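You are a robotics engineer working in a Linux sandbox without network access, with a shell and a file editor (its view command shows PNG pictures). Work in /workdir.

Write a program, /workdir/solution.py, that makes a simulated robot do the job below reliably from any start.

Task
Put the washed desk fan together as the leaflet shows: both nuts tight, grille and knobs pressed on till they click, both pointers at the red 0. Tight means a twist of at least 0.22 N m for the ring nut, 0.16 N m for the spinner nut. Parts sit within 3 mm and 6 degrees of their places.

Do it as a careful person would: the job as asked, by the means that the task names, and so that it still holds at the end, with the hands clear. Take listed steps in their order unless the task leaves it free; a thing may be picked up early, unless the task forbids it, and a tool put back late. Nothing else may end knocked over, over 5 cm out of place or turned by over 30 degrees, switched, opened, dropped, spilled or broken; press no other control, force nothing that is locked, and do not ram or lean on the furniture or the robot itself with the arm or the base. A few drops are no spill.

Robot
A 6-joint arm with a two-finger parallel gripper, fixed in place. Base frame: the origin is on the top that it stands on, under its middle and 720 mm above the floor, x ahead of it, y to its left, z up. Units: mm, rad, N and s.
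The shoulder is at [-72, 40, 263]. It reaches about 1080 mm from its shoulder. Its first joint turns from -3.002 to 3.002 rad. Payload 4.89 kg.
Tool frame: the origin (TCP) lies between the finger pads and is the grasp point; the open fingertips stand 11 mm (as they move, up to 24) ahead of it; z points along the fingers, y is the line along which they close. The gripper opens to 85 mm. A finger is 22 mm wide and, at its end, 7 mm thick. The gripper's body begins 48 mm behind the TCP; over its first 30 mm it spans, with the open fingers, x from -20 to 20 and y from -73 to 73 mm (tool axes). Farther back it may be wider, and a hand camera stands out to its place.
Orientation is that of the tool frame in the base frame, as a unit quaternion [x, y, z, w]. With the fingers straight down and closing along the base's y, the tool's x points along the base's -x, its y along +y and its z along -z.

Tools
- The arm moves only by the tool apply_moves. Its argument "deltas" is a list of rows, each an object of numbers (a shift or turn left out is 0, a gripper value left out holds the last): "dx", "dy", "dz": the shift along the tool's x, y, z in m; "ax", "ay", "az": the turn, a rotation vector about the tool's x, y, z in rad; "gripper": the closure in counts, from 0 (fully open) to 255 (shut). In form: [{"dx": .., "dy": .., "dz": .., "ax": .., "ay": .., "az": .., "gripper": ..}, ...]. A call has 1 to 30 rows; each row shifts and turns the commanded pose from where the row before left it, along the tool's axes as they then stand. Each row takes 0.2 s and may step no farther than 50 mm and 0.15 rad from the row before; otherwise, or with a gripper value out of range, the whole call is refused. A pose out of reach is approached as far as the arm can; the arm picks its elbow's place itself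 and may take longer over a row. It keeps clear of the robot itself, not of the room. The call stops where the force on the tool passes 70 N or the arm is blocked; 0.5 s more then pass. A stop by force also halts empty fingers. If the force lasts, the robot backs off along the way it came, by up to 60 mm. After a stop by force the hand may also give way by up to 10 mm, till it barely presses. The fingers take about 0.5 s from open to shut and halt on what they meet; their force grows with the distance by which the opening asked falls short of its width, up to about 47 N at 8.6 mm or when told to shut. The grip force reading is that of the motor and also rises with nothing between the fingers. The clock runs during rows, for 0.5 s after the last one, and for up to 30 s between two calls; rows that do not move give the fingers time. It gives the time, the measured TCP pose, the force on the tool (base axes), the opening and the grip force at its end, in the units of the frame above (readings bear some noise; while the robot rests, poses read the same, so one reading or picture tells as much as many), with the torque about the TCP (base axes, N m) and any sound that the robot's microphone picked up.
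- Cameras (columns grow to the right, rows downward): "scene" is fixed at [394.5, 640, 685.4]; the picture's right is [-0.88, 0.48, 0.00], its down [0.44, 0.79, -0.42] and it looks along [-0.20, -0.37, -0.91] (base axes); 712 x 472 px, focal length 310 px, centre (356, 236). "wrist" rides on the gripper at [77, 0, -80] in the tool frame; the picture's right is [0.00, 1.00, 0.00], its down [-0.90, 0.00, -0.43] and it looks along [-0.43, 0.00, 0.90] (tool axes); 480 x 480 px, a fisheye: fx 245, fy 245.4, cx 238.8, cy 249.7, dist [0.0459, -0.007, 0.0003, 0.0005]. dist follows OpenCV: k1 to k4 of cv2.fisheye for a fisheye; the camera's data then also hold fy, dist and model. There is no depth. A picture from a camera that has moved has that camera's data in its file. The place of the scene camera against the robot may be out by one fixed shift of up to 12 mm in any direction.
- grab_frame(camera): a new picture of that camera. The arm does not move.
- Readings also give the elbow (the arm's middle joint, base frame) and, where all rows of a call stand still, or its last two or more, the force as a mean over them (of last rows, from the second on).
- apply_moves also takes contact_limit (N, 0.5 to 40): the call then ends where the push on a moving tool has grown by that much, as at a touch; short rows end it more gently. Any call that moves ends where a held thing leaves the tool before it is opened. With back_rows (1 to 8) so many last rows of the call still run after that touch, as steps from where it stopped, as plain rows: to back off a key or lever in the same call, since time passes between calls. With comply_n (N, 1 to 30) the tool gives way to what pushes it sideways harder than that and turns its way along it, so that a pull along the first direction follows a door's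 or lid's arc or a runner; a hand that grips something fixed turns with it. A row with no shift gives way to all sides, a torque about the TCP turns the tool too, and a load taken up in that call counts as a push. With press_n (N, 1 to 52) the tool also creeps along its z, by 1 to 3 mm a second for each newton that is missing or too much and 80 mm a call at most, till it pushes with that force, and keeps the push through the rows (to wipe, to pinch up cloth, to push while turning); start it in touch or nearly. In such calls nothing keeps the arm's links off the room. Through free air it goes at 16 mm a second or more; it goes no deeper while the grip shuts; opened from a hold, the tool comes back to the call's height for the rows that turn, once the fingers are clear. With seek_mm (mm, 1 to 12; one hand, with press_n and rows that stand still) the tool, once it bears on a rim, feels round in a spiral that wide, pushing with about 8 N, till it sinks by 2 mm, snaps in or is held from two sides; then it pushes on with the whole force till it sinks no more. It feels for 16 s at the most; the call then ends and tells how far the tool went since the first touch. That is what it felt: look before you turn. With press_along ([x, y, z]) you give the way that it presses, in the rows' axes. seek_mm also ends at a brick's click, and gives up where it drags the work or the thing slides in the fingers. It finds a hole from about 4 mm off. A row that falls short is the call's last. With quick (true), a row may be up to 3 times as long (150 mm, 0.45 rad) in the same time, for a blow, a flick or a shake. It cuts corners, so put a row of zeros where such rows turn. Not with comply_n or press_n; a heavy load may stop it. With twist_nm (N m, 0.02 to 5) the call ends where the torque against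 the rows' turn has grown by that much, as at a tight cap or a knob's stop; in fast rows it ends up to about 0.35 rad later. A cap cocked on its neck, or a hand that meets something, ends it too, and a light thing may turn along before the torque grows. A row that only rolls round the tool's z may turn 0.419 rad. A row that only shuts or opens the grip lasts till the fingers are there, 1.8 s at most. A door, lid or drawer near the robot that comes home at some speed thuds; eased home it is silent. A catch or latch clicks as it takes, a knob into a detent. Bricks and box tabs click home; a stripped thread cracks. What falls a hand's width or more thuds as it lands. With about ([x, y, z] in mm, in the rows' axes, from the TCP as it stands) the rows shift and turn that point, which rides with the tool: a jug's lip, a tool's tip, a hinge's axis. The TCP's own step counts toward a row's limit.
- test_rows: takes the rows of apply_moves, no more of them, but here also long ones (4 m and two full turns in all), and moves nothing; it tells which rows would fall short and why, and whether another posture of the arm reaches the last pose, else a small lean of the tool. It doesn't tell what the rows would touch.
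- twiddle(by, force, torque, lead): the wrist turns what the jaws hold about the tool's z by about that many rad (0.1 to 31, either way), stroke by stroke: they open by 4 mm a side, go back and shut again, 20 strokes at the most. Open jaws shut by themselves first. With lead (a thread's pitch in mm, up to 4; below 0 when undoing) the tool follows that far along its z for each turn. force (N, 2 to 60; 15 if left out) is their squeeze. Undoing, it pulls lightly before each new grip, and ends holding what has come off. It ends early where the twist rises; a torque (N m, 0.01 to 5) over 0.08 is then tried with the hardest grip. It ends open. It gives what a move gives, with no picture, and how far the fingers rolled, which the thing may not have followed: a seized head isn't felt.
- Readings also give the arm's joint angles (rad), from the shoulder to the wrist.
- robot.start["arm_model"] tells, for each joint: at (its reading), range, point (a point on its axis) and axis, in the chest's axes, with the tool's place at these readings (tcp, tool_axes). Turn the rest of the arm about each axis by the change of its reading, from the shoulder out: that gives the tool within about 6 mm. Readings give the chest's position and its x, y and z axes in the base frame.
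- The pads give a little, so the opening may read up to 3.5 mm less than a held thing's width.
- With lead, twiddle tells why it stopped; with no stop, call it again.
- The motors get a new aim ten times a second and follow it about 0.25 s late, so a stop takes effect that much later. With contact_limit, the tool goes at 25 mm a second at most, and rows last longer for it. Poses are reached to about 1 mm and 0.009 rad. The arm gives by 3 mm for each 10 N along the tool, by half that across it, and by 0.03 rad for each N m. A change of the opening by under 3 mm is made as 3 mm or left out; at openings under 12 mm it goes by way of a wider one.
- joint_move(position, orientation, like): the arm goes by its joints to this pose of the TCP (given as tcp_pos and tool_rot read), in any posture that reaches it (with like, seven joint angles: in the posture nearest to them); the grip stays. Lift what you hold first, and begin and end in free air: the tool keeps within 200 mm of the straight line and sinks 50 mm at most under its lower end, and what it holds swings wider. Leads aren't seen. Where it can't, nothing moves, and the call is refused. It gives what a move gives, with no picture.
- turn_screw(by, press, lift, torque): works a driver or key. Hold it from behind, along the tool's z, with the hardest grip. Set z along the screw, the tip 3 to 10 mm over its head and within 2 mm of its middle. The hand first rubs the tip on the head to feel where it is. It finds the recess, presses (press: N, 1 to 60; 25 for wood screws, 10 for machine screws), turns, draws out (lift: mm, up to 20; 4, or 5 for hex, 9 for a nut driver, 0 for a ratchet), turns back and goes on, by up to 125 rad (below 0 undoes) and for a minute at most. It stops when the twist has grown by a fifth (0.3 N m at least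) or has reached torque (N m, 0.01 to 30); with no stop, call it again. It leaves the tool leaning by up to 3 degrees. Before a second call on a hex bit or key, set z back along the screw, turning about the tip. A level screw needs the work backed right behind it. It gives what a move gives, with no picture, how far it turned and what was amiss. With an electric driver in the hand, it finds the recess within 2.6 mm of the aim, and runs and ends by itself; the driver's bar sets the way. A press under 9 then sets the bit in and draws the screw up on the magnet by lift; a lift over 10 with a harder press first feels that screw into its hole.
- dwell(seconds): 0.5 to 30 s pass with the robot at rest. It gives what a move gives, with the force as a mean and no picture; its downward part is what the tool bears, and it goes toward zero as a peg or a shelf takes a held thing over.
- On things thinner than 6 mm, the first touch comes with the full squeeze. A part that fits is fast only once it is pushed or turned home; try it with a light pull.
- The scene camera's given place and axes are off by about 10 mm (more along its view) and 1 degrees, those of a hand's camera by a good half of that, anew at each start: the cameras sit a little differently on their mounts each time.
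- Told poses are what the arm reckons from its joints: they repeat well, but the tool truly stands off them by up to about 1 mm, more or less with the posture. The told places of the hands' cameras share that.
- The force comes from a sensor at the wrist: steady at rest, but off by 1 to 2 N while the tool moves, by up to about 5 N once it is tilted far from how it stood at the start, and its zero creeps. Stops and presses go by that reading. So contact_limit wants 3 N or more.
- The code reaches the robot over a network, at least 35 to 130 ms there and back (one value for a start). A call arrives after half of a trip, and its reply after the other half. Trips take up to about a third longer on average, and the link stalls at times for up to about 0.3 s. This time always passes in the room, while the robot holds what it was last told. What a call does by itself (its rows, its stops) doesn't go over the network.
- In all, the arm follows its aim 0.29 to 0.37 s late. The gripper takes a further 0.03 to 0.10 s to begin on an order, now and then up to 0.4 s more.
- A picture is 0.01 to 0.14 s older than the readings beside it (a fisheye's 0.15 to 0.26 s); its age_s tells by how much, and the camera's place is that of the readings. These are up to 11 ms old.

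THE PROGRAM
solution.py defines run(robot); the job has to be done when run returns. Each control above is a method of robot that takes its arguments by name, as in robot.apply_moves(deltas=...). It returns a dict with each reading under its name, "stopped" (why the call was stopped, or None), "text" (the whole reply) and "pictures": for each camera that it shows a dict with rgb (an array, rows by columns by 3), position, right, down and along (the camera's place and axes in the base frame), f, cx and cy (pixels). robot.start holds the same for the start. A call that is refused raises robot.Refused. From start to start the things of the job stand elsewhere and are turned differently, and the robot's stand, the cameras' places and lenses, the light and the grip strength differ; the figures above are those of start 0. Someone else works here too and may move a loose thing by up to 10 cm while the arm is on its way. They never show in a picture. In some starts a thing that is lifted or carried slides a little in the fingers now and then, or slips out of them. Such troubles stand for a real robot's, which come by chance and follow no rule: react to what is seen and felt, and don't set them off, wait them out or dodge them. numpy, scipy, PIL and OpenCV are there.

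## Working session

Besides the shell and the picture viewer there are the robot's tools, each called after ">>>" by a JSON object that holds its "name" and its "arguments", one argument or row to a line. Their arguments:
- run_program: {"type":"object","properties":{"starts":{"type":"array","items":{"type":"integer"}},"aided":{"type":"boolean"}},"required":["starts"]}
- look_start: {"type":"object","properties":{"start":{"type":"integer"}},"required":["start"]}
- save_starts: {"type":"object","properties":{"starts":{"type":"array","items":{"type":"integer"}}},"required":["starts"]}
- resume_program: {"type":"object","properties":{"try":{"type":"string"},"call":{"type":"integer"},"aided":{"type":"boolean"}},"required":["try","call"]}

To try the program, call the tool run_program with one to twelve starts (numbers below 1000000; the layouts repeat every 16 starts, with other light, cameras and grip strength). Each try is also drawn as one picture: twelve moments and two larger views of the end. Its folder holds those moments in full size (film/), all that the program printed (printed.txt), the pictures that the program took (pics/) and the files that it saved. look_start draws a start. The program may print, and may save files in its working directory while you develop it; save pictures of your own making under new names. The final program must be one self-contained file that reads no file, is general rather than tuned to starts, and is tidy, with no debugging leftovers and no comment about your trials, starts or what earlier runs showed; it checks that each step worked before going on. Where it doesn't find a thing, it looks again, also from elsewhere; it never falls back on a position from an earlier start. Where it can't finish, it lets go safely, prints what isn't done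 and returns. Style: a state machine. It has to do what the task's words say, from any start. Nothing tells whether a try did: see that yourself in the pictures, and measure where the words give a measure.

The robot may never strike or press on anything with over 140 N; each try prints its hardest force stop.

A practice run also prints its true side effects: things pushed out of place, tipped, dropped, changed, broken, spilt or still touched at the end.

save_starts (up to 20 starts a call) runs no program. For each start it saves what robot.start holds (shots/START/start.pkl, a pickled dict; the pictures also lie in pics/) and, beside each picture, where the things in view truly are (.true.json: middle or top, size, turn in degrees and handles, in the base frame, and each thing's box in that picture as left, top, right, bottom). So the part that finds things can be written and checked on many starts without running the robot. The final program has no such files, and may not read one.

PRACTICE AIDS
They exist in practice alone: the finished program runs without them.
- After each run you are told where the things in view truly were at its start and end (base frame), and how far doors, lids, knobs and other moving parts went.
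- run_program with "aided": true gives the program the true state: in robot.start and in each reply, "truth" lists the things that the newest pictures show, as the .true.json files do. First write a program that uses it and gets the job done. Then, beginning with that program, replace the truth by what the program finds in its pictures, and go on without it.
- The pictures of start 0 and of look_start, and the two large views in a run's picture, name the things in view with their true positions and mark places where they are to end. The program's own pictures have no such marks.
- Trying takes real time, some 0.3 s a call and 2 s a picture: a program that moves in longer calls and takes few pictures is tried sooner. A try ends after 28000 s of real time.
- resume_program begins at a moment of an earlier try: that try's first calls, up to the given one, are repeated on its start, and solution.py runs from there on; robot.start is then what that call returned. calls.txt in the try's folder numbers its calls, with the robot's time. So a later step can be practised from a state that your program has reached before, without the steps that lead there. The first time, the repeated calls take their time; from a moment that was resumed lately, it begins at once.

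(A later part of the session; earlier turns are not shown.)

```bash
cd /workdir && cat mk.sh && wc -l src/*.py && cat src/a_head.py src/e_parts.py
```

```text
cat src/[a-z]_*.py | grep -v '^ *note(' > core.py
cat src/[a-z]_*.py src/dev.py > solution.py
python -c "import core"
   61 src/a_head.py
  205 src/b_arm.py
   64 src/c_view.py
  107 src/d_base.py
   32 src/dev.py
  198 src/e_parts.py
  569 src/f_job.py
 1236 total
"""Puts the desk fan together in the leaflet's order.

Order: both knobs, rear guard, ring nut, rotor, spinner nut, front grille.
The hand camera is first calibrated on the scales printed on the fan's base.
Each part then passes through the states FIND, PICK, PLACE and FASTEN, and
each state checks its own result. Lengths are in mm, angles in rad.

A pose is [x, y, z, yaw, roll, lean]: yaw is the direction from the hand
camera to the fingers, lean a turn about the line along which they close.
"""
from dataclasses import dataclass

import cv2
import numpy as np
from scipy import ndimage
from scipy.optimize import least_squares
from scipy.spatial.transform import Rotation

UP, SPIN = np.eye(6)[2:4]
FINGERS_DOWN = np.diag([-1.0, 1, -1])


class Trouble(Exception):
    """A step did not work."""


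def wrap(angle):
    return (angle + np.pi) % (2 * np.pi) - np.pi


def distance(one, other):
    """How far apart two places are, seen from above."""
    return np.hypot(one[0] - other[0], one[1] - other[1])


def heading(angle):
    return np.stack([np.cos(angle), np.sin(angle), np.zeros_like(angle)], -1)


def turn(vector):
    return cv2.Rodrigues(np.array(vector, float))[0]


def axes_of(pose):
    """The tool's axes, as columns, at a pose."""
    return turn([0, 0, pose[3]]) @ turn([pose[4], pose[5], 0]) @ FINGERS_DOWN


def pose_of(position, axes, yaw_near):
    """The pose with these axes whose yaw lies nearest to yaw_near."""
    x, y, z, w = Rotation.from_matrix(axes @ FINGERS_DOWN).as_quat()
    yaw = yaw_near + wrap(2 * np.arctan2(z, w) - yaw_near)
    tilt = Rotation.from_matrix(turn([0, 0, -yaw]) @ axes @ FINGERS_DOWN).as_rotvec()
    return np.r_[position, yaw, tilt[:2]]


def tip_reach(opening):
    """How far the fingertips stand ahead of the TCP: they swing on an arc."""
    return np.sqrt(57.0 ** 2 - (opening / 2 - 6) ** 2) - 33


# ---------------------------------------------------------------- the parts

@dataclass(frozen=True)
class Kind:
    """A kind of part. Its own heights count from its foot, those of its place from the table."""
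    name: str
    radius: float
    height: float
    edges: tuple        # its round edges: radius, height
    share: float        # how much of them has to show
    face: tuple         # a circle on its top that shows its colour: radius, height
    shade: tuple        # the least and the most brightness there, white being 1
    width: float        # between the fingers
    tips: float         # the height of the fingertips on it
    entry: float        # where its foot begins to need guiding
    rest: float         # where its foot rests before it is fastened
    seat: float         # where its foot ends
    tint: tuple = (1, 1, 1)
    torque: float = 0.0   # at which a nut is tight, in N m


KNOB = Kind("knob", 14, 19, edges=((13.2, 17.7), (13.7, 0)), share=0.42,
            face=(9, 18), shade=(0, 0.95), width=27.8, tips=5, entry=40, rest=29, seat=28)
GUARD = Kind("rear guard", 87, 36, edges=((87, 36), (83, 36), (37.1, 3), (16.3, 3)), share=0.55,
             face=(31, 3), shade=(0.4, 2), width=2.5, tips=25, entry=130, rest=111.5, seat=111.5)
RING = Kind("ring nut", 24, 16, edges=((16.2, 15.5), (21.8, 15.2)), share=0.42,
            face=(19, 15.5), shade=(0.15, 1.25), width=46.2, tips=4, entry=130, rest=122, seat=115,
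            tint=(0.98, 1, 1.04), torque=0.22)
ROTOR = Kind("rotor", 73, 32, edges=((18, 31.8), (4.1, 31.8)), share=0.42,
             face=(11, 32), shade=(0, 1.2), width=34, tips=20.8, entry=178, rest=136, seat=136)
SPINNER = Kind("spinner nut", 15, 17, edges=((13.8, 10.8), (13.8, 0)), share=0.4,
               face=(7, 15), shade=(0.1, 1.1), width=28.5, tips=3.5, entry=178, rest=176, seat=168,
               tint=(1.65, 1, 0.52), torque=0.16)
GRILLE = Kind("front grille", 91, 72, edges=((90.9, 37.5), (20.8, 68.3)), share=0.45,
              face=(12, 71), shade=(0, 1.1), width=41, tips=60, entry=148, rest=141, seat=140)


def edge_field(colours, clear):
    """Each cell's edge direction as a doubled angle, with a size from 0 (flat) to 1."""
    shades = np.sqrt(blur(colours, 0.8))
    slope = cv2.Sobel(shades, -1, 1, 0) + 1j * cv2.Sobel(shades, -1, 0, 1)
    power = (np.abs(slope) ** 2).sum(-1)
    return (slope ** 2).sum(-1) / (power + 6 * np.percentile(power[clear], 30) + 0.1) * clear


def round_spots(view, edges, centre, reach):
    """The feet near a centre where most of these round edges show, the best first."""
    grain = max(view.eye[2] - centre[2], 100) / 300
    score = 0
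    for radius, height in (edge for edge in edges if edge[1]):
        border = int(radius / grain) + 3
        colours, clear, places = view.plan(centre + UP[:3] * height, (int(reach / grain) + border) * grain, grain)
        if not clear.any():
            return []
        edge, inner = edge_field(colours, clear), np.s_[border:-border, border:-border]
        y, x = np.mgrid[-border:border + 1, -border:border + 1]
        ring = np.exp(-(np.hypot(x, y) - radius / grain) ** 2)
        wanted = ring * np.exp(2j * np.arctan2(y, x)) / ring.sum()
        score = score + sum(cv2.filter2D(part(edge), -1, part(wanted)) for part in (np.real, np.imag))[inner]
    peaks = score == ndimage.maximum_filter(score, int(12 / grain))
    return [np.r_[spot[:2], centre[2]] for spot in places[inner][peaks][np.argsort(-score[peaks])]]


def fit_edges(views, edges, foot, slack=(20, 0.3, 0.001)):
    """A foot's place and tilt that fit round edges best, and the share of the edges that shows.

    slack tells how far the foot given may be off: sideways, in height and in tilt.
    """
    rings = [(radius, height, angle) for radius, height in edges
             for angle in np.linspace(0, 2 * np.pi, 24 + int(radius), endpoint=False)
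             if height or heading(angle) @ (views[-1].eye - foot) > 2 * radius]
    radius, height, angle = np.array(rings).T

    def outline(state, ahead=0.0):
        points = radius[:, None] * heading(angle + ahead) + height[:, None] * UP[:3]
        return np.array([view.project(state[:3] + points @ turn([*state[3:], 0]).T) for view in views])

    state = start = np.r_[foot, 0, 0]
    for reach in (4, 2.5, 2.5):
        pixels = outline(state)
        normal = (outline(state, 0.01) - pixels)[..., ::-1] * [1, -1]
        normal /= np.linalg.norm(normal, axis=-1, keepdims=True)
        steps = np.arange(-reach - 0.7, reach + 0.75, 0.1)
        lines = pixels[:, :, None] + steps[:, None] * normal[:, :, None]
        colours, clear = map(np.array, zip(*(view.sample(line) for view, line in zip(views, lines))))
        shades = ndimage.gaussian_filter1d(np.sqrt(colours), 3, axis=2)
        contrast = np.linalg.norm(shades[:, :, 14:] - shades[:, :, :-14], axis=-1)
        shift, clear = steps[7:-7][contrast.argmax(-1)], clear.all(-1)
        seen = clear & (contrast.max(-1) > 0.25) & (np.abs(shift) < reach - 0.05)

        def misses(state):
            return (((outline(state) - pixels) * normal).sum(-1) - shift)[seen]

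        def errors(state):
            miss = misses(state)
            return np.r_[np.sign(miss) * np.sqrt(np.log1p((miss / 0.5) ** 2)),
                         2 * (state - start) / np.repeat(slack, [2, 1, 2])]

        state = least_squares(errors, state, x_scale=[1, 1, 1, 0.01, 0.01], max_nfev=25).x
    return state[:3], state[3:], np.sum(np.abs(misses(state)) < 0.9) / max(clear.sum(), 0.4 * clear.size)


def around(view, foot, radii, height):
    """The colours on circles round a foot, at each degree, and whether they are in clear view."""
    circles = np.array(radii)[:, None, None] * heading(np.radians(np.arange(360.0)))
    return view.sample(view.project(foot + UP[:3] * height + circles))


def fine_detail(colours, clear, degrees):
    """What is left of the colours on circles without changes slower than so many degrees."""
    shades = np.log(colours + 10)
    clear = ndimage.minimum_filter1d(clear, 3 * degrees, mode="wrap")
    return (shades - ndimage.gaussian_filter1d(shades, degrees, axis=1, mode="wrap")) * clear[..., None]


def pointer_of(view, foot):
    """The direction of a knob's white pointer, or None if there is none."""
    colours, clear = around(view, foot, np.arange(7, 12.1, 0.5), KNOB.height)
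    shade = ndimage.gaussian_filter1d((colours.min(-1) * clear).mean(0), 3, mode="wrap")
    ground, peak = np.median(shade), shade.argmax()
    offsets = np.arange(-30, 31)
    stripe = np.maximum(shade[(peak + offsets) % 360] - (ground + shade[peak]) / 2, 0)
    if shade[peak] < 1.45 * ground + 4 or stripe[0] or stripe[-1]:
        return None
    return np.radians(peak + stripe @ offsets / stripe.sum())


def blade_of(view, foot):
    """The direction of one of a rotor's three grey blades, or None if there are none."""
    colours, clear = around(view, foot, np.arange(36, 61, 4), ROTOR.height / 2)
    if clear.mean() < 0.4:
        return None
    paint = np.ptp(colours / view.white, axis=-1) + 0.2 * (colours / view.white).max(-1)
    grey = (paint[clear].mean() - paint) * clear
    wave = np.mean(grey * np.exp(3j * np.radians(np.arange(360))))
    return np.angle(wave) / 3 if abs(wave) > max(0.3 * grey.std(), 0.012) * clear.mean() else None


def lobe_of(view, foot):
    """The direction of one of a ring nut's twelve lobes, or None if there are none."""
    colours, clear = around(view, foot, [21.7, 22.3, 22.9], RING.height - 0.5)
    waves = np.fft.rfft(fine_detail(colours, clear, 12).mean(0), axis=0)
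    power = (np.abs(waves) ** 2).sum(-1)
    return -np.angle(waves[12, 0]) / 12 if power[11:14].sum() > 0.3 * power.sum() else None


def guard_turn(before, after):
    """How far the guard's 36 spokes turned between two sightings, each a view and its foot."""
    waves = [np.fft.rfft(fine_detail(*around(view, foot, np.arange(41.0, 62), 2.5), 4), axis=1)[:, 30:43]
             for view, foot in (before, after)]
    return np.angle(np.sum(waves[0] * waves[1].conj())) / 36


def looks_like(view, kind, foot):
    """Whether what stands at a place has the colour and the marks of a kind of part."""
    colours, clear = around(view, foot, [kind.face[0], kind.radius + 9], kind.face[1])
    colours = (colours + 4) / view.white
    shade = colours[..., 1]
    off_tint = np.linalg.norm(np.log(colours / shade[..., None] / kind.tint), axis=-1)
    alike = clear & (off_tint < (0.4 if kind is SPINNER else 0.17)) & (shade > kind.shade[0]) & (shade < kind.shade[1])
    if alike[0].sum() < max(0.65 * clear[0].sum(), 100):
        return False
    blends = np.linalg.norm(np.log(colours[1] / np.median(colours[0, alike[0]], 0)), axis=-1) < 0.25
    if kind in (KNOB, SPINNER) and np.sum(alike[1] & blends) > 0.3 * clear[1].sum():
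        return False
    mark = {KNOB: pointer_of, ROTOR: blade_of, RING: lobe_of}.get(kind)
    return mark is None or mark(view, foot) is not None


def find_parts(view, kind, centre, reach, leeway=0.0):
    """The feet of the parts of a kind that a view shows near a centre, the clearest first."""
    spots = [centre, *round_spots(view, kind.edges, centre, reach)[:40 if kind is KNOB else 8]]
    fits = [fit_edges([view], kind.edges, spot) for spot in spots if looks_like(view, kind, spot)]
    feet = []
    for foot, _, share in sorted(fits, key=lambda fit: -fit[2]):
        if share > kind.share - leeway and all(distance(foot, other) > kind.radius for other in feet):
            feet.append(foot)
    return feet


def clutter(view, kind, foot, yaws):
    """For each yaw, how much lies where the fingers come down and close.

    Fingers that come down on unlike colours have a tray's rim between them.
    """
    colours, _, places = view.plan(foot + UP[:3] * 8, kind.radius + 25, 0.6)
    shades = np.log(blur(colours, 1.2) + 10)
    slope = np.linalg.norm(np.gradient(shades, axis=(0, 1)), axis=(0, 3))
    costs = []
    for yaw in yaws:
        along, across = ((places - foot) @ heading(angle) for angle in (yaw, yaw + np.pi / 2))
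        landing = (np.abs(along) < 14) & (np.abs(np.abs(across) - kind.radius - 9) < 6)
        closing = (np.abs(along) < 11) & (np.abs(across) < kind.radius + 9) & (np.hypot(along, across) > kind.radius + 3)
        unlike = np.ptp(shades[landing & (across > 0)].mean(0) - shades[landing & (across < 0)].mean(0))
        costs.append(np.percentile(slope[landing | closing], 97) + max(unlike - 0.1, 0))
    return np.array(costs) - min(costs)
```

```bash
cd /workdir && cat src/f_job.py
```

```text
# ---------------------------------------------------------------- the job

ORDER = (KNOB, KNOB, GUARD, RING, ROTOR, SPINNER, GRILLE)
TRAY_FLOOR, TRAY_RIM = 4.0, 13.0
CARRY_HEIGHT = 52.0   # clears all loose parts but the grille
SHAFT_TOP = 178.0
TRIES = 9             # for each part
YAWS = np.radians(np.arange(0, 360, 10))
LOOKOUTS = np.array([[200.0, 353, 370], [460, 323, 390], [740, 323, 370]])
CLOSER_LOOKOUTS = np.array([[x, y, 320.0] for y, xs in ((440, range(860, 0, -160)), (220, range(220, 900, 160)))
                            for x in xs])


@dataclass
class Hold:
    """How a part sits in the fingers: its foot and its axis in the tool frame."""
    foot: np.ndarray
    axis: np.ndarray
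    pointer: float   # a knob's pointer, from the tool's yaw


class Job:
    """The state machine: each state is a method that returns the next one."""

    def __init__(self, robot):
        self.robot, self.arm = robot, Arm(robot)
        self.mount, self.white = np.zeros(6), None
        self.base = None
        self.surveys = []
        self.loose = {kind: [] for kind in (GRILLE, GUARD, ROTOR, RING, SPINNER, KNOB)}
        self.step = self.troubles = 0
        self.foot = self.overhead = None   # the part that is due, and the view down on it
        self.home = None                   # the foot and the yaw of its last grasp off the fan
        self.tried = []                    # the yaws of its grasps so far
        self.hold = None
        self.placed = False

    def run(self):
        state = self.survey
        while state:
            try:
                note('STATE', state.__name__, self.step)
                state = state()
            except (Trouble, self.robot.Refused) as trouble:
                print(f"{state.__name__}: {trouble}")
                self.troubles += 1
                state = self.recover if self.troubles < TRIES + 3 else None
        left = [kind.name for kind in ORDER[self.step:]]
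        print("Not done: " + ", ".join(left) if left else "The fan is put together.")

    # ------------------------------------------------------------ states

    def survey(self):
        """Looks over the table till the fan and the part that is due have been seen."""
        self.surveys, fan_seen = [], False
        if self.white is not None:
            self.loose[self.kind] = []
        for count, eye in enumerate([*LOOKOUTS, *CLOSER_LOOKOUTS], 1):
            view = self.look_from(eye, np.pi / 2, floor=225)
            self.surveys.append(view)
            fan_seen = fan_seen or self.spot_fan(view, 300)
            if self.white is not None:
                self.spot_parts(view)
            if count >= len(LOOKOUTS) and fan_seen:
                return self.calibrate if self.white is None else self.find
        raise Trouble("the fan's base is nowhere to be seen")

    def calibrate(self):
        """Finds how the hand camera truly sits, from views of the base's scales."""
        self.arm.grip(70)
        stations = [(0, 45, 0, 190), (0, 45, 0, 85), (90, -90, 20, 160), (90, 10, 35, 85), (90, 110, 20, 160),
                    (165, -25, 0, 85), (165, -25, 0, 190)]
        views = []
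        for bearing, x, y, height in stations:
            self.go(self.arm.at(on_base(self.base, [x, y], height), self.base[2] + np.radians(bearing)))
            views.append(self.look())
        self.mount, self.base = calibrate(views + self.surveys[:3], self.base)
        panels = [view.plan(on_base(self.base, [0, 0], PANEL_TOP), 20, 1)[0] for view in views]
        self.white = np.median(panels, axis=(0, 1, 2))
        note('cal', self.mount * [1, 1, 1, 1e3, 1e3, 1e3], self.base, self.white, self.target(0))
        for view in self.surveys[:3]:
            view.white = self.white
            self.spot_parts(view)
        note({k.name: v for k, v in self.loose.items()})
        return self.find

    def find(self):
        """Looks straight down on the part that is due."""
        kind = self.kind
        guesses = [foot + UP[:3] * (kind.height + 170) for foot in self.loose[kind]]
        for eye in [*guesses, *CLOSER_LOOKOUTS]:
            for _ in range(3):
                self.overhead = self.look_from(eye)
                feet = self.spot_parts(self.overhead)
                if not feet:
                    break
                self.foot = min(feet, key=lambda foot: distance(foot, eye))
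                above = self.foot + UP[:3] * (kind.height + 170)
                if np.linalg.norm(above - eye) < 20:
                    return self.pick
                eye = above
        raise Trouble(f"the {kind.name} is nowhere to be seen")

    def pick(self):
        """Makes sure that the part is still there, grips it and lifts it."""
        kind, arm = self.kind, self.arm
        opening = max(kind.width + 11, 24)
        arm.grip(opening)
        yaw, lean = self.choose_grasp()[[3, 5]]
        above = UP * (kind.height - kind.tips + 14)
        self.go(self.grasp(yaw, lean) + above)
        view = self.look()
        if fit_edges([view], kind.edges, self.nearest_spot(view, self.foot))[2] < 0.4:
            raise Trouble(f"the {kind.name} is no longer where it was")
        self.foot, _, share = fit_edges([self.overhead, view], kind.edges, self.foot, (20, 20, 0.001))
        note('foot', self.foot, share, yaw, lean, truth(kind, self.foot))
        if share < 0.45:
            raise Trouble(f"two views of the {kind.name} disagree")
        grasp = self.grasp(yaw, lean)
        arm.ease_down(grasp + above - UP * 10)
        self.tried.append(yaw)
        unladen = arm.push
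        if arm.feel(grasp, step=2):
            arm.rise(1.5)
            if arm.pose[2] - grasp[2] > kind.height - kind.tips - 3:
                raise Trouble(f"the fingers don't get down beside the {kind.name}")
        arm.grip(0)
        if not self.holding():
            raise Trouble(f"the fingers missed the {kind.name}")
        axes = axes_of(arm.pose)
        pointer = pointer_of(self.overhead, self.foot) if kind is KNOB else None
        self.hold = Hold((self.foot - arm.pose[:3]) @ axes, axes[2], (pointer or 0) - yaw)
        if self.foot[2] < PANEL_TOP / 2 or self.home is None:
            self.home = self.foot, yaw
        self.loose[kind] = [foot for foot in self.loose[kind] if distance(foot, self.foot) > kind.radius]
        note('gripped', arm.pose - grasp, arm.width, self.hold.foot)
        arm.move(arm.aim + UP * 10, step=3)
        note('weight', unladen - arm.push)
        rim_pinched = kind.tips < TRAY_RIM and arm.width > kind.width + 1
        if unladen - arm.push > (1.5 if rim_pinched else 4.5):
            arm.feel(grasp, step=2)
            self.let_go()
            raise Trouble(f"something else comes up with the {kind.name}")
        return self.place

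    def place(self):
        """Carries the part to its place on the fan, lowers it and lets go."""
        kind, arm = self.kind, self.arm
        if kind is KNOB:
            self.look_at_place()
        clear = 20 + (kind.entry if kind is KNOB else SHAFT_TOP + 7 * (kind is GRILLE))
        yaw = self.choose_yaw(clear)
        if kind is GRILLE:
            self.look_past_grille(clear, yaw)
        for nudge in [np.zeros(3), np.zeros(3), *1.5 * heading(np.arange(4) * np.pi / 2)]:
            self.line_up(clear, yaw, watch_fan=kind not in (KNOB, GRILLE))
            pose = self.line_up(kind.entry + 7, yaw, watch_fan=False) + np.r_[nudge, 0, 0, 0]
            arm.clicked = False
            if self.lower(pose):
                self.let_go()
                return self.fasten
            arm.rise(kind.entry + 9 - self.held_foot()[2])
        raise Trouble(f"the {kind.name} doesn't go on")

    def fasten(self):
        """Checks that the part is on its place, and presses or screws it home."""
        kind, self.placed = self.kind, True
        if self.seen_in_place(self.look_at_place()) is None:
            raise Trouble(f"the {kind.name} isn't on its place")
        if kind is KNOB:
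            self.set_pointer()
            self.press_home()
            self.set_pointer()
        elif kind is GRILLE:
            self.press_home()
        elif kind.torque:
            self.screw_home()
        self.step += 1
        self.troubles, self.placed, self.home, self.tried = 0, False, None, []
        return self.find if self.step < len(ORDER) else self.withdraw

    def recover(self):
        """Puts back what is held, and goes on from what a new look shows."""
        arm = self.arm
        if self.hold and self.holding():
            self.put_back()
        self.let_go()
        if self.troubles >= TRIES or self.step == len(ORDER):
            return None
        if self.white is not None:
            view = self.look_from(self.place_lookout())
            self.spot_fan(view, 150)
            start_anew = self.kind in (KNOB, GRILLE) and not arm.clicked and self.troubles % 3 == 0
            if self.seen_in_place(view) is not None and not start_anew:
                return self.fasten
        self.placed = False
        return self.survey

    def withdraw(self):
        self.arm.rise(40)
        self.arm.grip(85)
        return None

    # ------------------------------------------------------------ what is where

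    @property
    def kind(self):
        return ORDER[self.step]

    def fitted(self, kind):
        return kind in ORDER[:self.step]

    def target(self, height):
        """The point at a height over the place of the part that is due."""
        return on_base(self.base, STEMS[self.step] if self.kind is KNOB else SHAFT, height)

    def obstacles(self, but=None):
        """The fan and the loose parts as x, y, top and radius, without what stands at a place."""
        if self.base is None:
            return []
        fan = [((0, 30), PANEL_TOP, 100), (SHAFT, PANEL_TOP, 115), *((stem, 47, 14) for stem in STEMS),
               (SHAFT, 112, 40), (SHAFT + [38, 0], 112, 22), (SHAFT - [38, 0], 112, 22), (SHAFT, SHAFT_TOP, 16)]
        fan += [(SHAFT, kind.seat + kind.height, kind.radius) for kind in ORDER[2:self.step + self.placed]]
        things = [(*on_base(self.base, spot, top), radius) for spot, top, radius in fan]
        for kind, feet in self.loose.items():
            tiers = [(45, 91), (62, 70), (72, 22)] if kind is GRILLE else [(kind.height, kind.radius)]
            things += [(*foot + UP[:3] * top, radius) for foot in feet for top, radius in tiers]
        return [thing for thing in things if but is None or distance(thing, but) > 12]

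    def look(self):
        picture = self.robot.grab_frame(camera="wrist")["pictures"]["wrist"]
        return View(picture, self.arm.pose, self.arm.width, self.mount, self.white)

    def look_from(self, eye, yaw=None, floor=CARRY_HEIGHT):
        """Takes a picture with the camera as near to a point as it gets."""
        arm = self.arm
        radius, bearing = arm.polar(eye)
        easier = np.sign(600 - radius) * heading(bearing)
        yaw = arm.aim[3] if yaw is None else yaw
        options = []
        for shift in (0, 30, 60, 100, 140, 200):
            for other in YAWS[::3]:
                pose = arm.at(eye + shift * easier + CAMERA[0] * heading(other) + CAMERA[2] * UP[:3], other)
                options.append((shift + 3 * abs(pose[3] - yaw), pose))
        self.go(self.best(options, self.obstacles(), 12), floor)
        return self.look()

    def place_lookout(self):
        if self.kind is KNOB:
            return on_base(self.base, STEMS[self.step] / 2 + [25, 5], 215)
        return on_base(self.base, [45, 10], 330) if self.kind is GUARD else self.target(self.kind.seat + 215)

    def look_at_place(self):
        view = self.look_from(self.place_lookout())
        self.confirm_fan(view)
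        return view

    def look_past_grille(self, height, yaw):
        """Looks at the fan with the held grille, which would hide it, off to one side."""
        self.go(self.carrying(self.target(height) + 120 * heading(yaw), yaw))
        view = self.look()
        rim = self.held_foot() + (GRILLE.radius + 4) * heading(YAWS)
        view.hide(np.r_[rim, rim + UP[:3] * 42])
        self.confirm_fan(view)

    def confirm_fan(self, view):
        if not self.spot_fan(view, 150):
            raise Trouble("the fan is no longer where it was")

    def spot_fan(self, view, reach):
        """Updates the fan's place from its scales or, once they are on, from its guard or grille."""
        if not self.fitted(GUARD):
            base = search_base(view, self.base)
            self.base = self.base if base is None else base
            return base is not None
        marks = [(GUARD.edges[:2], GUARD.seat)]
        if self.kind is GRILLE and not self.hold:
            marks.insert(0, (GRILLE.edges, GRILLE.rest))
        for edges, level in marks:
            shaft = self.target(level)
            foot, _, share = fit_edges([view], edges, shaft)
            for spot in round_spots(view, edges, shaft, reach)[:1] if share < 0.7 else []:
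                other, _, other_share = fit_edges([view], edges, spot)
                if other_share > share + 0.1:
                    foot, share = other, other_share
            note('   rim', foot - shaft, share)
            if share > 0.52:
                self.base = self.base + np.r_[(foot - shaft)[:2], 0]
                return True
        return False

    def spot_parts(self, view):
        """Updates the loose parts' places from a view; gives those of the kind that is due."""
        found = {}
        for kind, known in self.loose.items():
            if kind not in ORDER[self.step:]:
                self.loose[kind] = []
                continue
            taken = [(foot, other.radius) for other, feet in self.loose.items() for foot in feet
                     if other.radius > 2 * kind.radius and other is not ROTOR]
            taken += [(stem, 10) for stem in on_base(self.base, STEMS[:self.step], 0)]
            for level in (TRAY_FLOOR, PANEL_TOP, kind.rest) if kind is self.kind else (TRAY_FLOOR,):
                feet = find_parts(view, kind, np.r_[view.eye[:2], level], 0.72 * view.eye[2])
                found[kind] = [foot for foot in feet if all(distance(foot, spot) > radius for spot, radius in taken)]
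                if found[kind]:
                    break
            unseen = [old for old in known if all(distance(old, foot) > 25 for foot in found[kind])]
            self.loose[kind] = (found[kind] + unseen)[:ORDER[self.step:].count(kind)]
        return found[self.kind]

    def nearest_spot(self, view, foot):
        """Where the part that is due shows best, close to where it is expected."""
        return (round_spots(view, self.kind.edges, foot, 9) or [foot])[0]

    def seen_in_place(self, view):
        """The foot of the part that is due, if a view shows it on its place."""
        place = self.target(self.kind.rest)
        feet = find_parts(view, self.kind, place, 10, leeway=0.1)
        note('in place', feet, place, truth(self.kind, place))
        return next((foot for foot in feet if distance(foot, place) < 3.5), None)

    # ------------------------------------------------------------ moving and gripping

    def best(self, options, obstacles, margin, lifts=(0,)):
        """The cheapest of some poses that is clear of all things, and in reach at each lift."""
        hand = np.array(hand_shape(self.arm.width))
        for _, pose in sorted(options, key=lambda option: option[0]):
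            if (clearance(pose, hand, obstacles, margin=margin) > 0
                    and self.arm.reaches(*(pose + UP * lift for lift in lifts))):
                return pose
        raise Trouble("the hand can't get there")

    def go(self, pose, floor=CARRY_HEIGHT):
        load = [(*self.hold.foot + [0, 0, 7], self.kind.radius)] if self.hold else []
        self.arm.travel(pose, self.obstacles(), floor, load)

    def grasp(self, yaw, lean, foot=None):
        """The pose that grips the part that is due: the guard by its rim, the others round their middle."""
        kind = self.kind
        spot = (self.foot if foot is None else foot) + UP[:3] * (kind.tips + 5 + 9 * abs(np.sin(lean)))
        pose = self.arm.at(spot + 85 * (kind is GUARD) * heading(yaw + np.pi / 2), yaw, lean)
        pose[:3] -= (tip_reach(kind.width) - 5) * axes_of(pose)[:, 2]
        return pose

    def choose_grasp(self):
        kind, yaws, costs = self.kind, YAWS, np.zeros(len(YAWS))
        if kind is ROTOR:
            yaws = blade_of(self.overhead, self.foot)
            if yaws is None:
                raise Trouble("the rotor's blades don't show")
            yaws = yaws + np.radians(np.arange(5, 360, 60))
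        elif kind is GUARD:
            costs = -3 * heading(yaws + np.radians(130))[:, 1]
        elif kind is not GRILLE:
            costs = 100 * clutter(self.overhead, kind, self.foot, yaws)
            note('clutter', costs[:18].round())
            costs += sum(8 * np.cos(yaws - yaw) ** 8 for yaw in self.tried)
        if kind is KNOB:
            costs += 2 * np.maximum(np.abs(wrap((pointer_of(self.overhead, self.foot) or 0) - yaws)) - 1.6, 0)
        poses = [(cost + 40 * abs(lean), self.grasp(yaw, lean)) for yaw, cost in zip(yaws, costs)
                 for lean in np.linspace(-0.6, 0.6, 13)]
        options = [(cost + 0.3 * abs(pose[3] - self.arm.swing(pose)), pose) for cost, pose in poses]
        return self.best(options, self.obstacles(but=self.foot), 1, lifts=(CARRY_HEIGHT, 0))

    def holding(self):
        return max(self.kind.width - 5, 0.9) < self.arm.width < self.kind.width + 5

    def held_foot(self):
        return self.arm.pose[:3] + axes_of(self.arm.pose) @ self.hold.foot

    def carrying(self, foot, yaw):
        """The pose at which the held part stands upright on a point."""
        axis = FINGERS_DOWN @ self.hold.axis
        tilt = np.cross(axis, UP[:3]) / np.sinc(np.arccos(min(axis[2], 1)) / np.pi)
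        pose = np.r_[self.arm.at(foot, yaw)[:4], tilt[:2]]
        pose[:3] -= axes_of(pose) @ self.hold.foot
        return pose

    def check_hold(self, view):
        """Measures how the part now sits in the fingers."""
        kind, axes = self.kind, axes_of(view.pose)
        slack = (1, 4, 0.1 if kind in (GUARD, GRILLE) else 0.001)
        spots = [self.held_foot() - UP[:3] * slide for slide in (0, -4, 4, 8)]
        fits = [fit_edges([view], kind.edges, spot, slack) for spot in (*spots, self.nearest_spot(view, spots[0]))]
        foot, tilt, share = max(fits, key=lambda fit: fit[2] - np.abs(fit[0] - spots[0]) @ [0.01, 0.01, 0.005])
        note('hold', foot, (foot - spots[0]) @ axes, tilt, share, 'target', self.target(0)[:2], truth(kind, foot))
        if share < 0.3:
            raise Trouble(f"the {kind.name} has shifted in the fingers")
        self.hold.foot = (foot - view.pose[:3]) @ axes
        self.hold.axis = turn([*tilt, 0])[:, 2] @ axes

    def choose_yaw(self, height):
        """The tool's yaw for placing: a knob's pointer toward 0, the scales in view beside the guard."""
        kind, foot = self.kind, self.target(self.kind.rest)
        wish = {KNOB: self.base[2] + np.pi / 2 - self.hold.pointer,
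                GUARD: self.base[2] + np.radians(160)}.get(kind, self.arm.swing(foot))
        options = [(abs(wrap(change)), self.carrying(foot, wish + change)) for change in YAWS]
        return self.best(options, self.obstacles(but=foot), 1, lifts=(height - kind.rest, 0))[3]

    def line_up(self, height, yaw, watch_fan):
        """Brings the held part over its place by sight; gives the pose that does so."""
        pose = self.carrying(self.target(height), yaw)
        for _ in range(3):
            if distance(pose, self.arm.aim) > 8:
                self.go(pose)
            else:
                self.arm.move(pose, step=10)
            view = self.look()
            if watch_fan:
                self.confirm_fan(view)
            self.check_hold(view)
            pose = self.carrying(self.target(height), yaw)
            if np.linalg.norm((pose - view.pose) * [1, 1, 0, 0, 50, 50]) < 2.5:
                break
        return pose

    def lower(self, pose):
        """Lowers the held part from a pose over its place; tells whether it went on."""
        kind, arm = self.kind, self.arm
        arm.ease_down(pose - UP * 4, drop=4)
        arm.feel(pose - UP * (kind.entry + 10 - kind.rest), force=3)
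        note('touch', self.held_foot(), arm.last['contact_force'])
        if kind is SPINNER:
            return self.start_thread()
        for aid in ({"comply_n": 2}, {"seek_mm": 4}, {"seek_mm": 4}):
            if self.held_foot()[2] > kind.rest + 3.5 and kind is not GUARD:
                arm.press(7, **aid)
                note(aid, self.held_foot(), arm.last['contact_force'])
        return self.held_foot()[2] < (kind.entry + kind.rest) / 2

    def start_thread(self):
        """Turns the held nut onto its thread; tells whether it then stays on under a light pull."""
        arm = self.arm
        arm.press(6, comply_n=2)
        foot, yaw = self.held_foot(), arm.pose[3]
        path = np.array([self.carrying(foot, yaw - angle) for angle in np.linspace(0, 2.2, 12)])
        path[:, 3] = np.unwrap(path[:, 3])
        arm.move(*(path - path[0] + arm.aim))
        arm.aim, height = arm.pose, arm.pose[2]
        note('turned', self.held_foot(), arm.last['contact_force'])
        arm.rise(5)
        note('pulled', arm.pose[2] - height, arm.last['contact_force'])
        return arm.pose[2] - height < 2.5

    def let_go(self):
        arm = self.arm
        arm.grip(max(arm.width + 12, 24))
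        self.hold = None
        arm.rise(25)

    def put_back(self):
        """Sets the held part down where it came from."""
        arm, down = self.arm, self.carrying(*self.home)
        if distance(arm.pose, down) > 5:
            self.go(down + UP * 25)
        arm.feel(down - UP * 10, step=2)

    # ------------------------------------------------------------ fastening

    def over_place(self, height, turned=0.0):
        """An upright grasp of the part on its place, from which the hand can turn by an angle."""
        foot = self.target(height)
        wish = self.base[2] + np.pi / 2 - turned / 2 if self.kind is KNOB else self.arm.swing(foot)
        grasps = [(abs(wrap(change)), self.grasp(wish + change, 0, foot)) for change in YAWS]
        options = [(cost, pose) for cost, pose in grasps if self.arm.easy(pose + SPIN * turned)]
        return self.best(options, self.obstacles(but=foot), 1)

    def set_pointer(self):
        """Turns the knob till its pointer is seen at the red 0."""
        arm = self.arm
        for _ in range(6):
            view = self.look_from(self.target(175))
            foot = self.seen_in_place(view)
            pointer = None if foot is None else pointer_of(view, foot)
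            if pointer is None:
                raise Trouble("the knob isn't on its stem")
            error = wrap(self.base[2] + np.pi / 2 - pointer)
            note('pointer error', np.degrees(error), 'base yaw', np.degrees(self.base[2]))
            if abs(error) < np.radians(3 if arm.clicked else 2):
                return
            error = np.clip(error, -1.5, 1.5)
            grasp = self.over_place(KNOB.rest + 1, error)
            arm.grip(KNOB.width + 11)
            self.reach_down(grasp, 20)
            arm.grip(KNOB.width - 5)
            arm.move(arm.aim + SPIN * error)
            self.let_go()
        raise Trouble("the knob's pointer doesn't stay at 0")

    def reach_down(self, pose, last):
        """Goes to a pose from above, feeling its way at the last; tells whether it touched."""
        self.go(pose + UP * (last + 6))
        self.arm.ease_down(pose + UP * last)
        return self.arm.feel(pose, step=2)

    def touch_top(self):
        """Sets the fingertips on the part; gives how far it stands above its seat."""
        kind, arm = self.kind, self.arm
        arm.grip(33 if kind is RING else 0)
        pose = self.over_place(kind.rest)
        pose[2] = kind.seat + kind.height + tip_reach(arm.width)
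        if not self.reach_down(pose - UP * 6, kind.rest - kind.seat + 11):
            raise Trouble(f"the {kind.name} isn't on its place")
        note('top', arm.pose - pose)
        return arm.pose[2] - pose[2]

    def press_home(self):
        """Presses on the part with shut fingers, harder and harder till it clicks."""
        arm = self.arm
        if self.touch_top() > 5:
            raise Trouble(f"the {self.kind.name} stands too high to be pressed")
        for force in (15, 25, 34, 42, 48, 52):
            arm.press(force, comply_n=4)
            note('press', force, arm.pose, arm.last['contact_force'], arm.clicked)
            if arm.clicked:
                break
        arm.rise(15)
        if not arm.clicked:
            raise Trouble(f"the {self.kind.name} didn't click")

    def screw_home(self):
        """Runs the nut down its thread and tightens it."""
        kind, arm = self.kind, self.arm
        height = kind.seat + np.clip(self.touch_top(), 0, kind.rest - kind.seat)
        arm.rise(5)
        arm.grip(kind.width + 11)
        self.reach_down(self.over_place(height + 1), 16)
        for _ in range(7):
            snug = arm.screw(4 * np.pi, kind.torque + 0.065)
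            note('screw', arm.pose, arm.last['stopped'], arm.last.get('fingers rolled'))
            if self.spot_fan(self.look(), 15):
                arm.move(np.r_[self.target(arm.aim[2]), arm.aim[3], 0, 0])
            note('   shaft', self.target(0), truth(kind, self.target(0)), truth(None, self.target(0)))
            if snug and self.tighten():
                break
        else:
            raise Trouble(f"the {kind.name} doesn't get tight")
        arm.rise(20)
        self.look_at_place()
        note('   shaft', self.target(0), truth(kind, self.target(0)), truth(None, self.target(0)))
        if self.touch_top() > 2.5:
            raise Trouble(f"the {kind.name} jams before it is home")
        arm.rise(10)

    def tighten(self):
        """Turns the nut on a little at a time; tells whether it bears the twist asked.

        Torque readings chatter under a hard grip, so all of several have to show it.
        The fan's starting to turn along on the table, which takes more twist, shows it too.
        """
        kind, arm = self.kind, self.arm
        zero, sightings, tight = arm.twists(2).mean(), [], False
        arm.grip(0)
        while len(sightings) < 12 and not tight:
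            if sightings:
                arm.send([{"az": 0.013}] * 4)
            view = self.look()
            self.spot_fan(view, 15)
            sightings.append((view, self.target(GUARD.seat)))
            note('twist', arm.last['moment'][2] - zero, len(sightings) > 1 and np.degrees(guard_turn(*sightings[-2:])), truth(kind, view.pose), truth(None, view.pose))
            tight = len(sightings) > 1 and (guard_turn(*sightings[-2:]) < -0.023
                                            or arm.twists(6).min() - zero > kind.torque + 0.02)
        arm.grip(kind.width + 11)
        arm.aim = arm.pose
        return tight


def run(robot):
    Job(robot).run()
```

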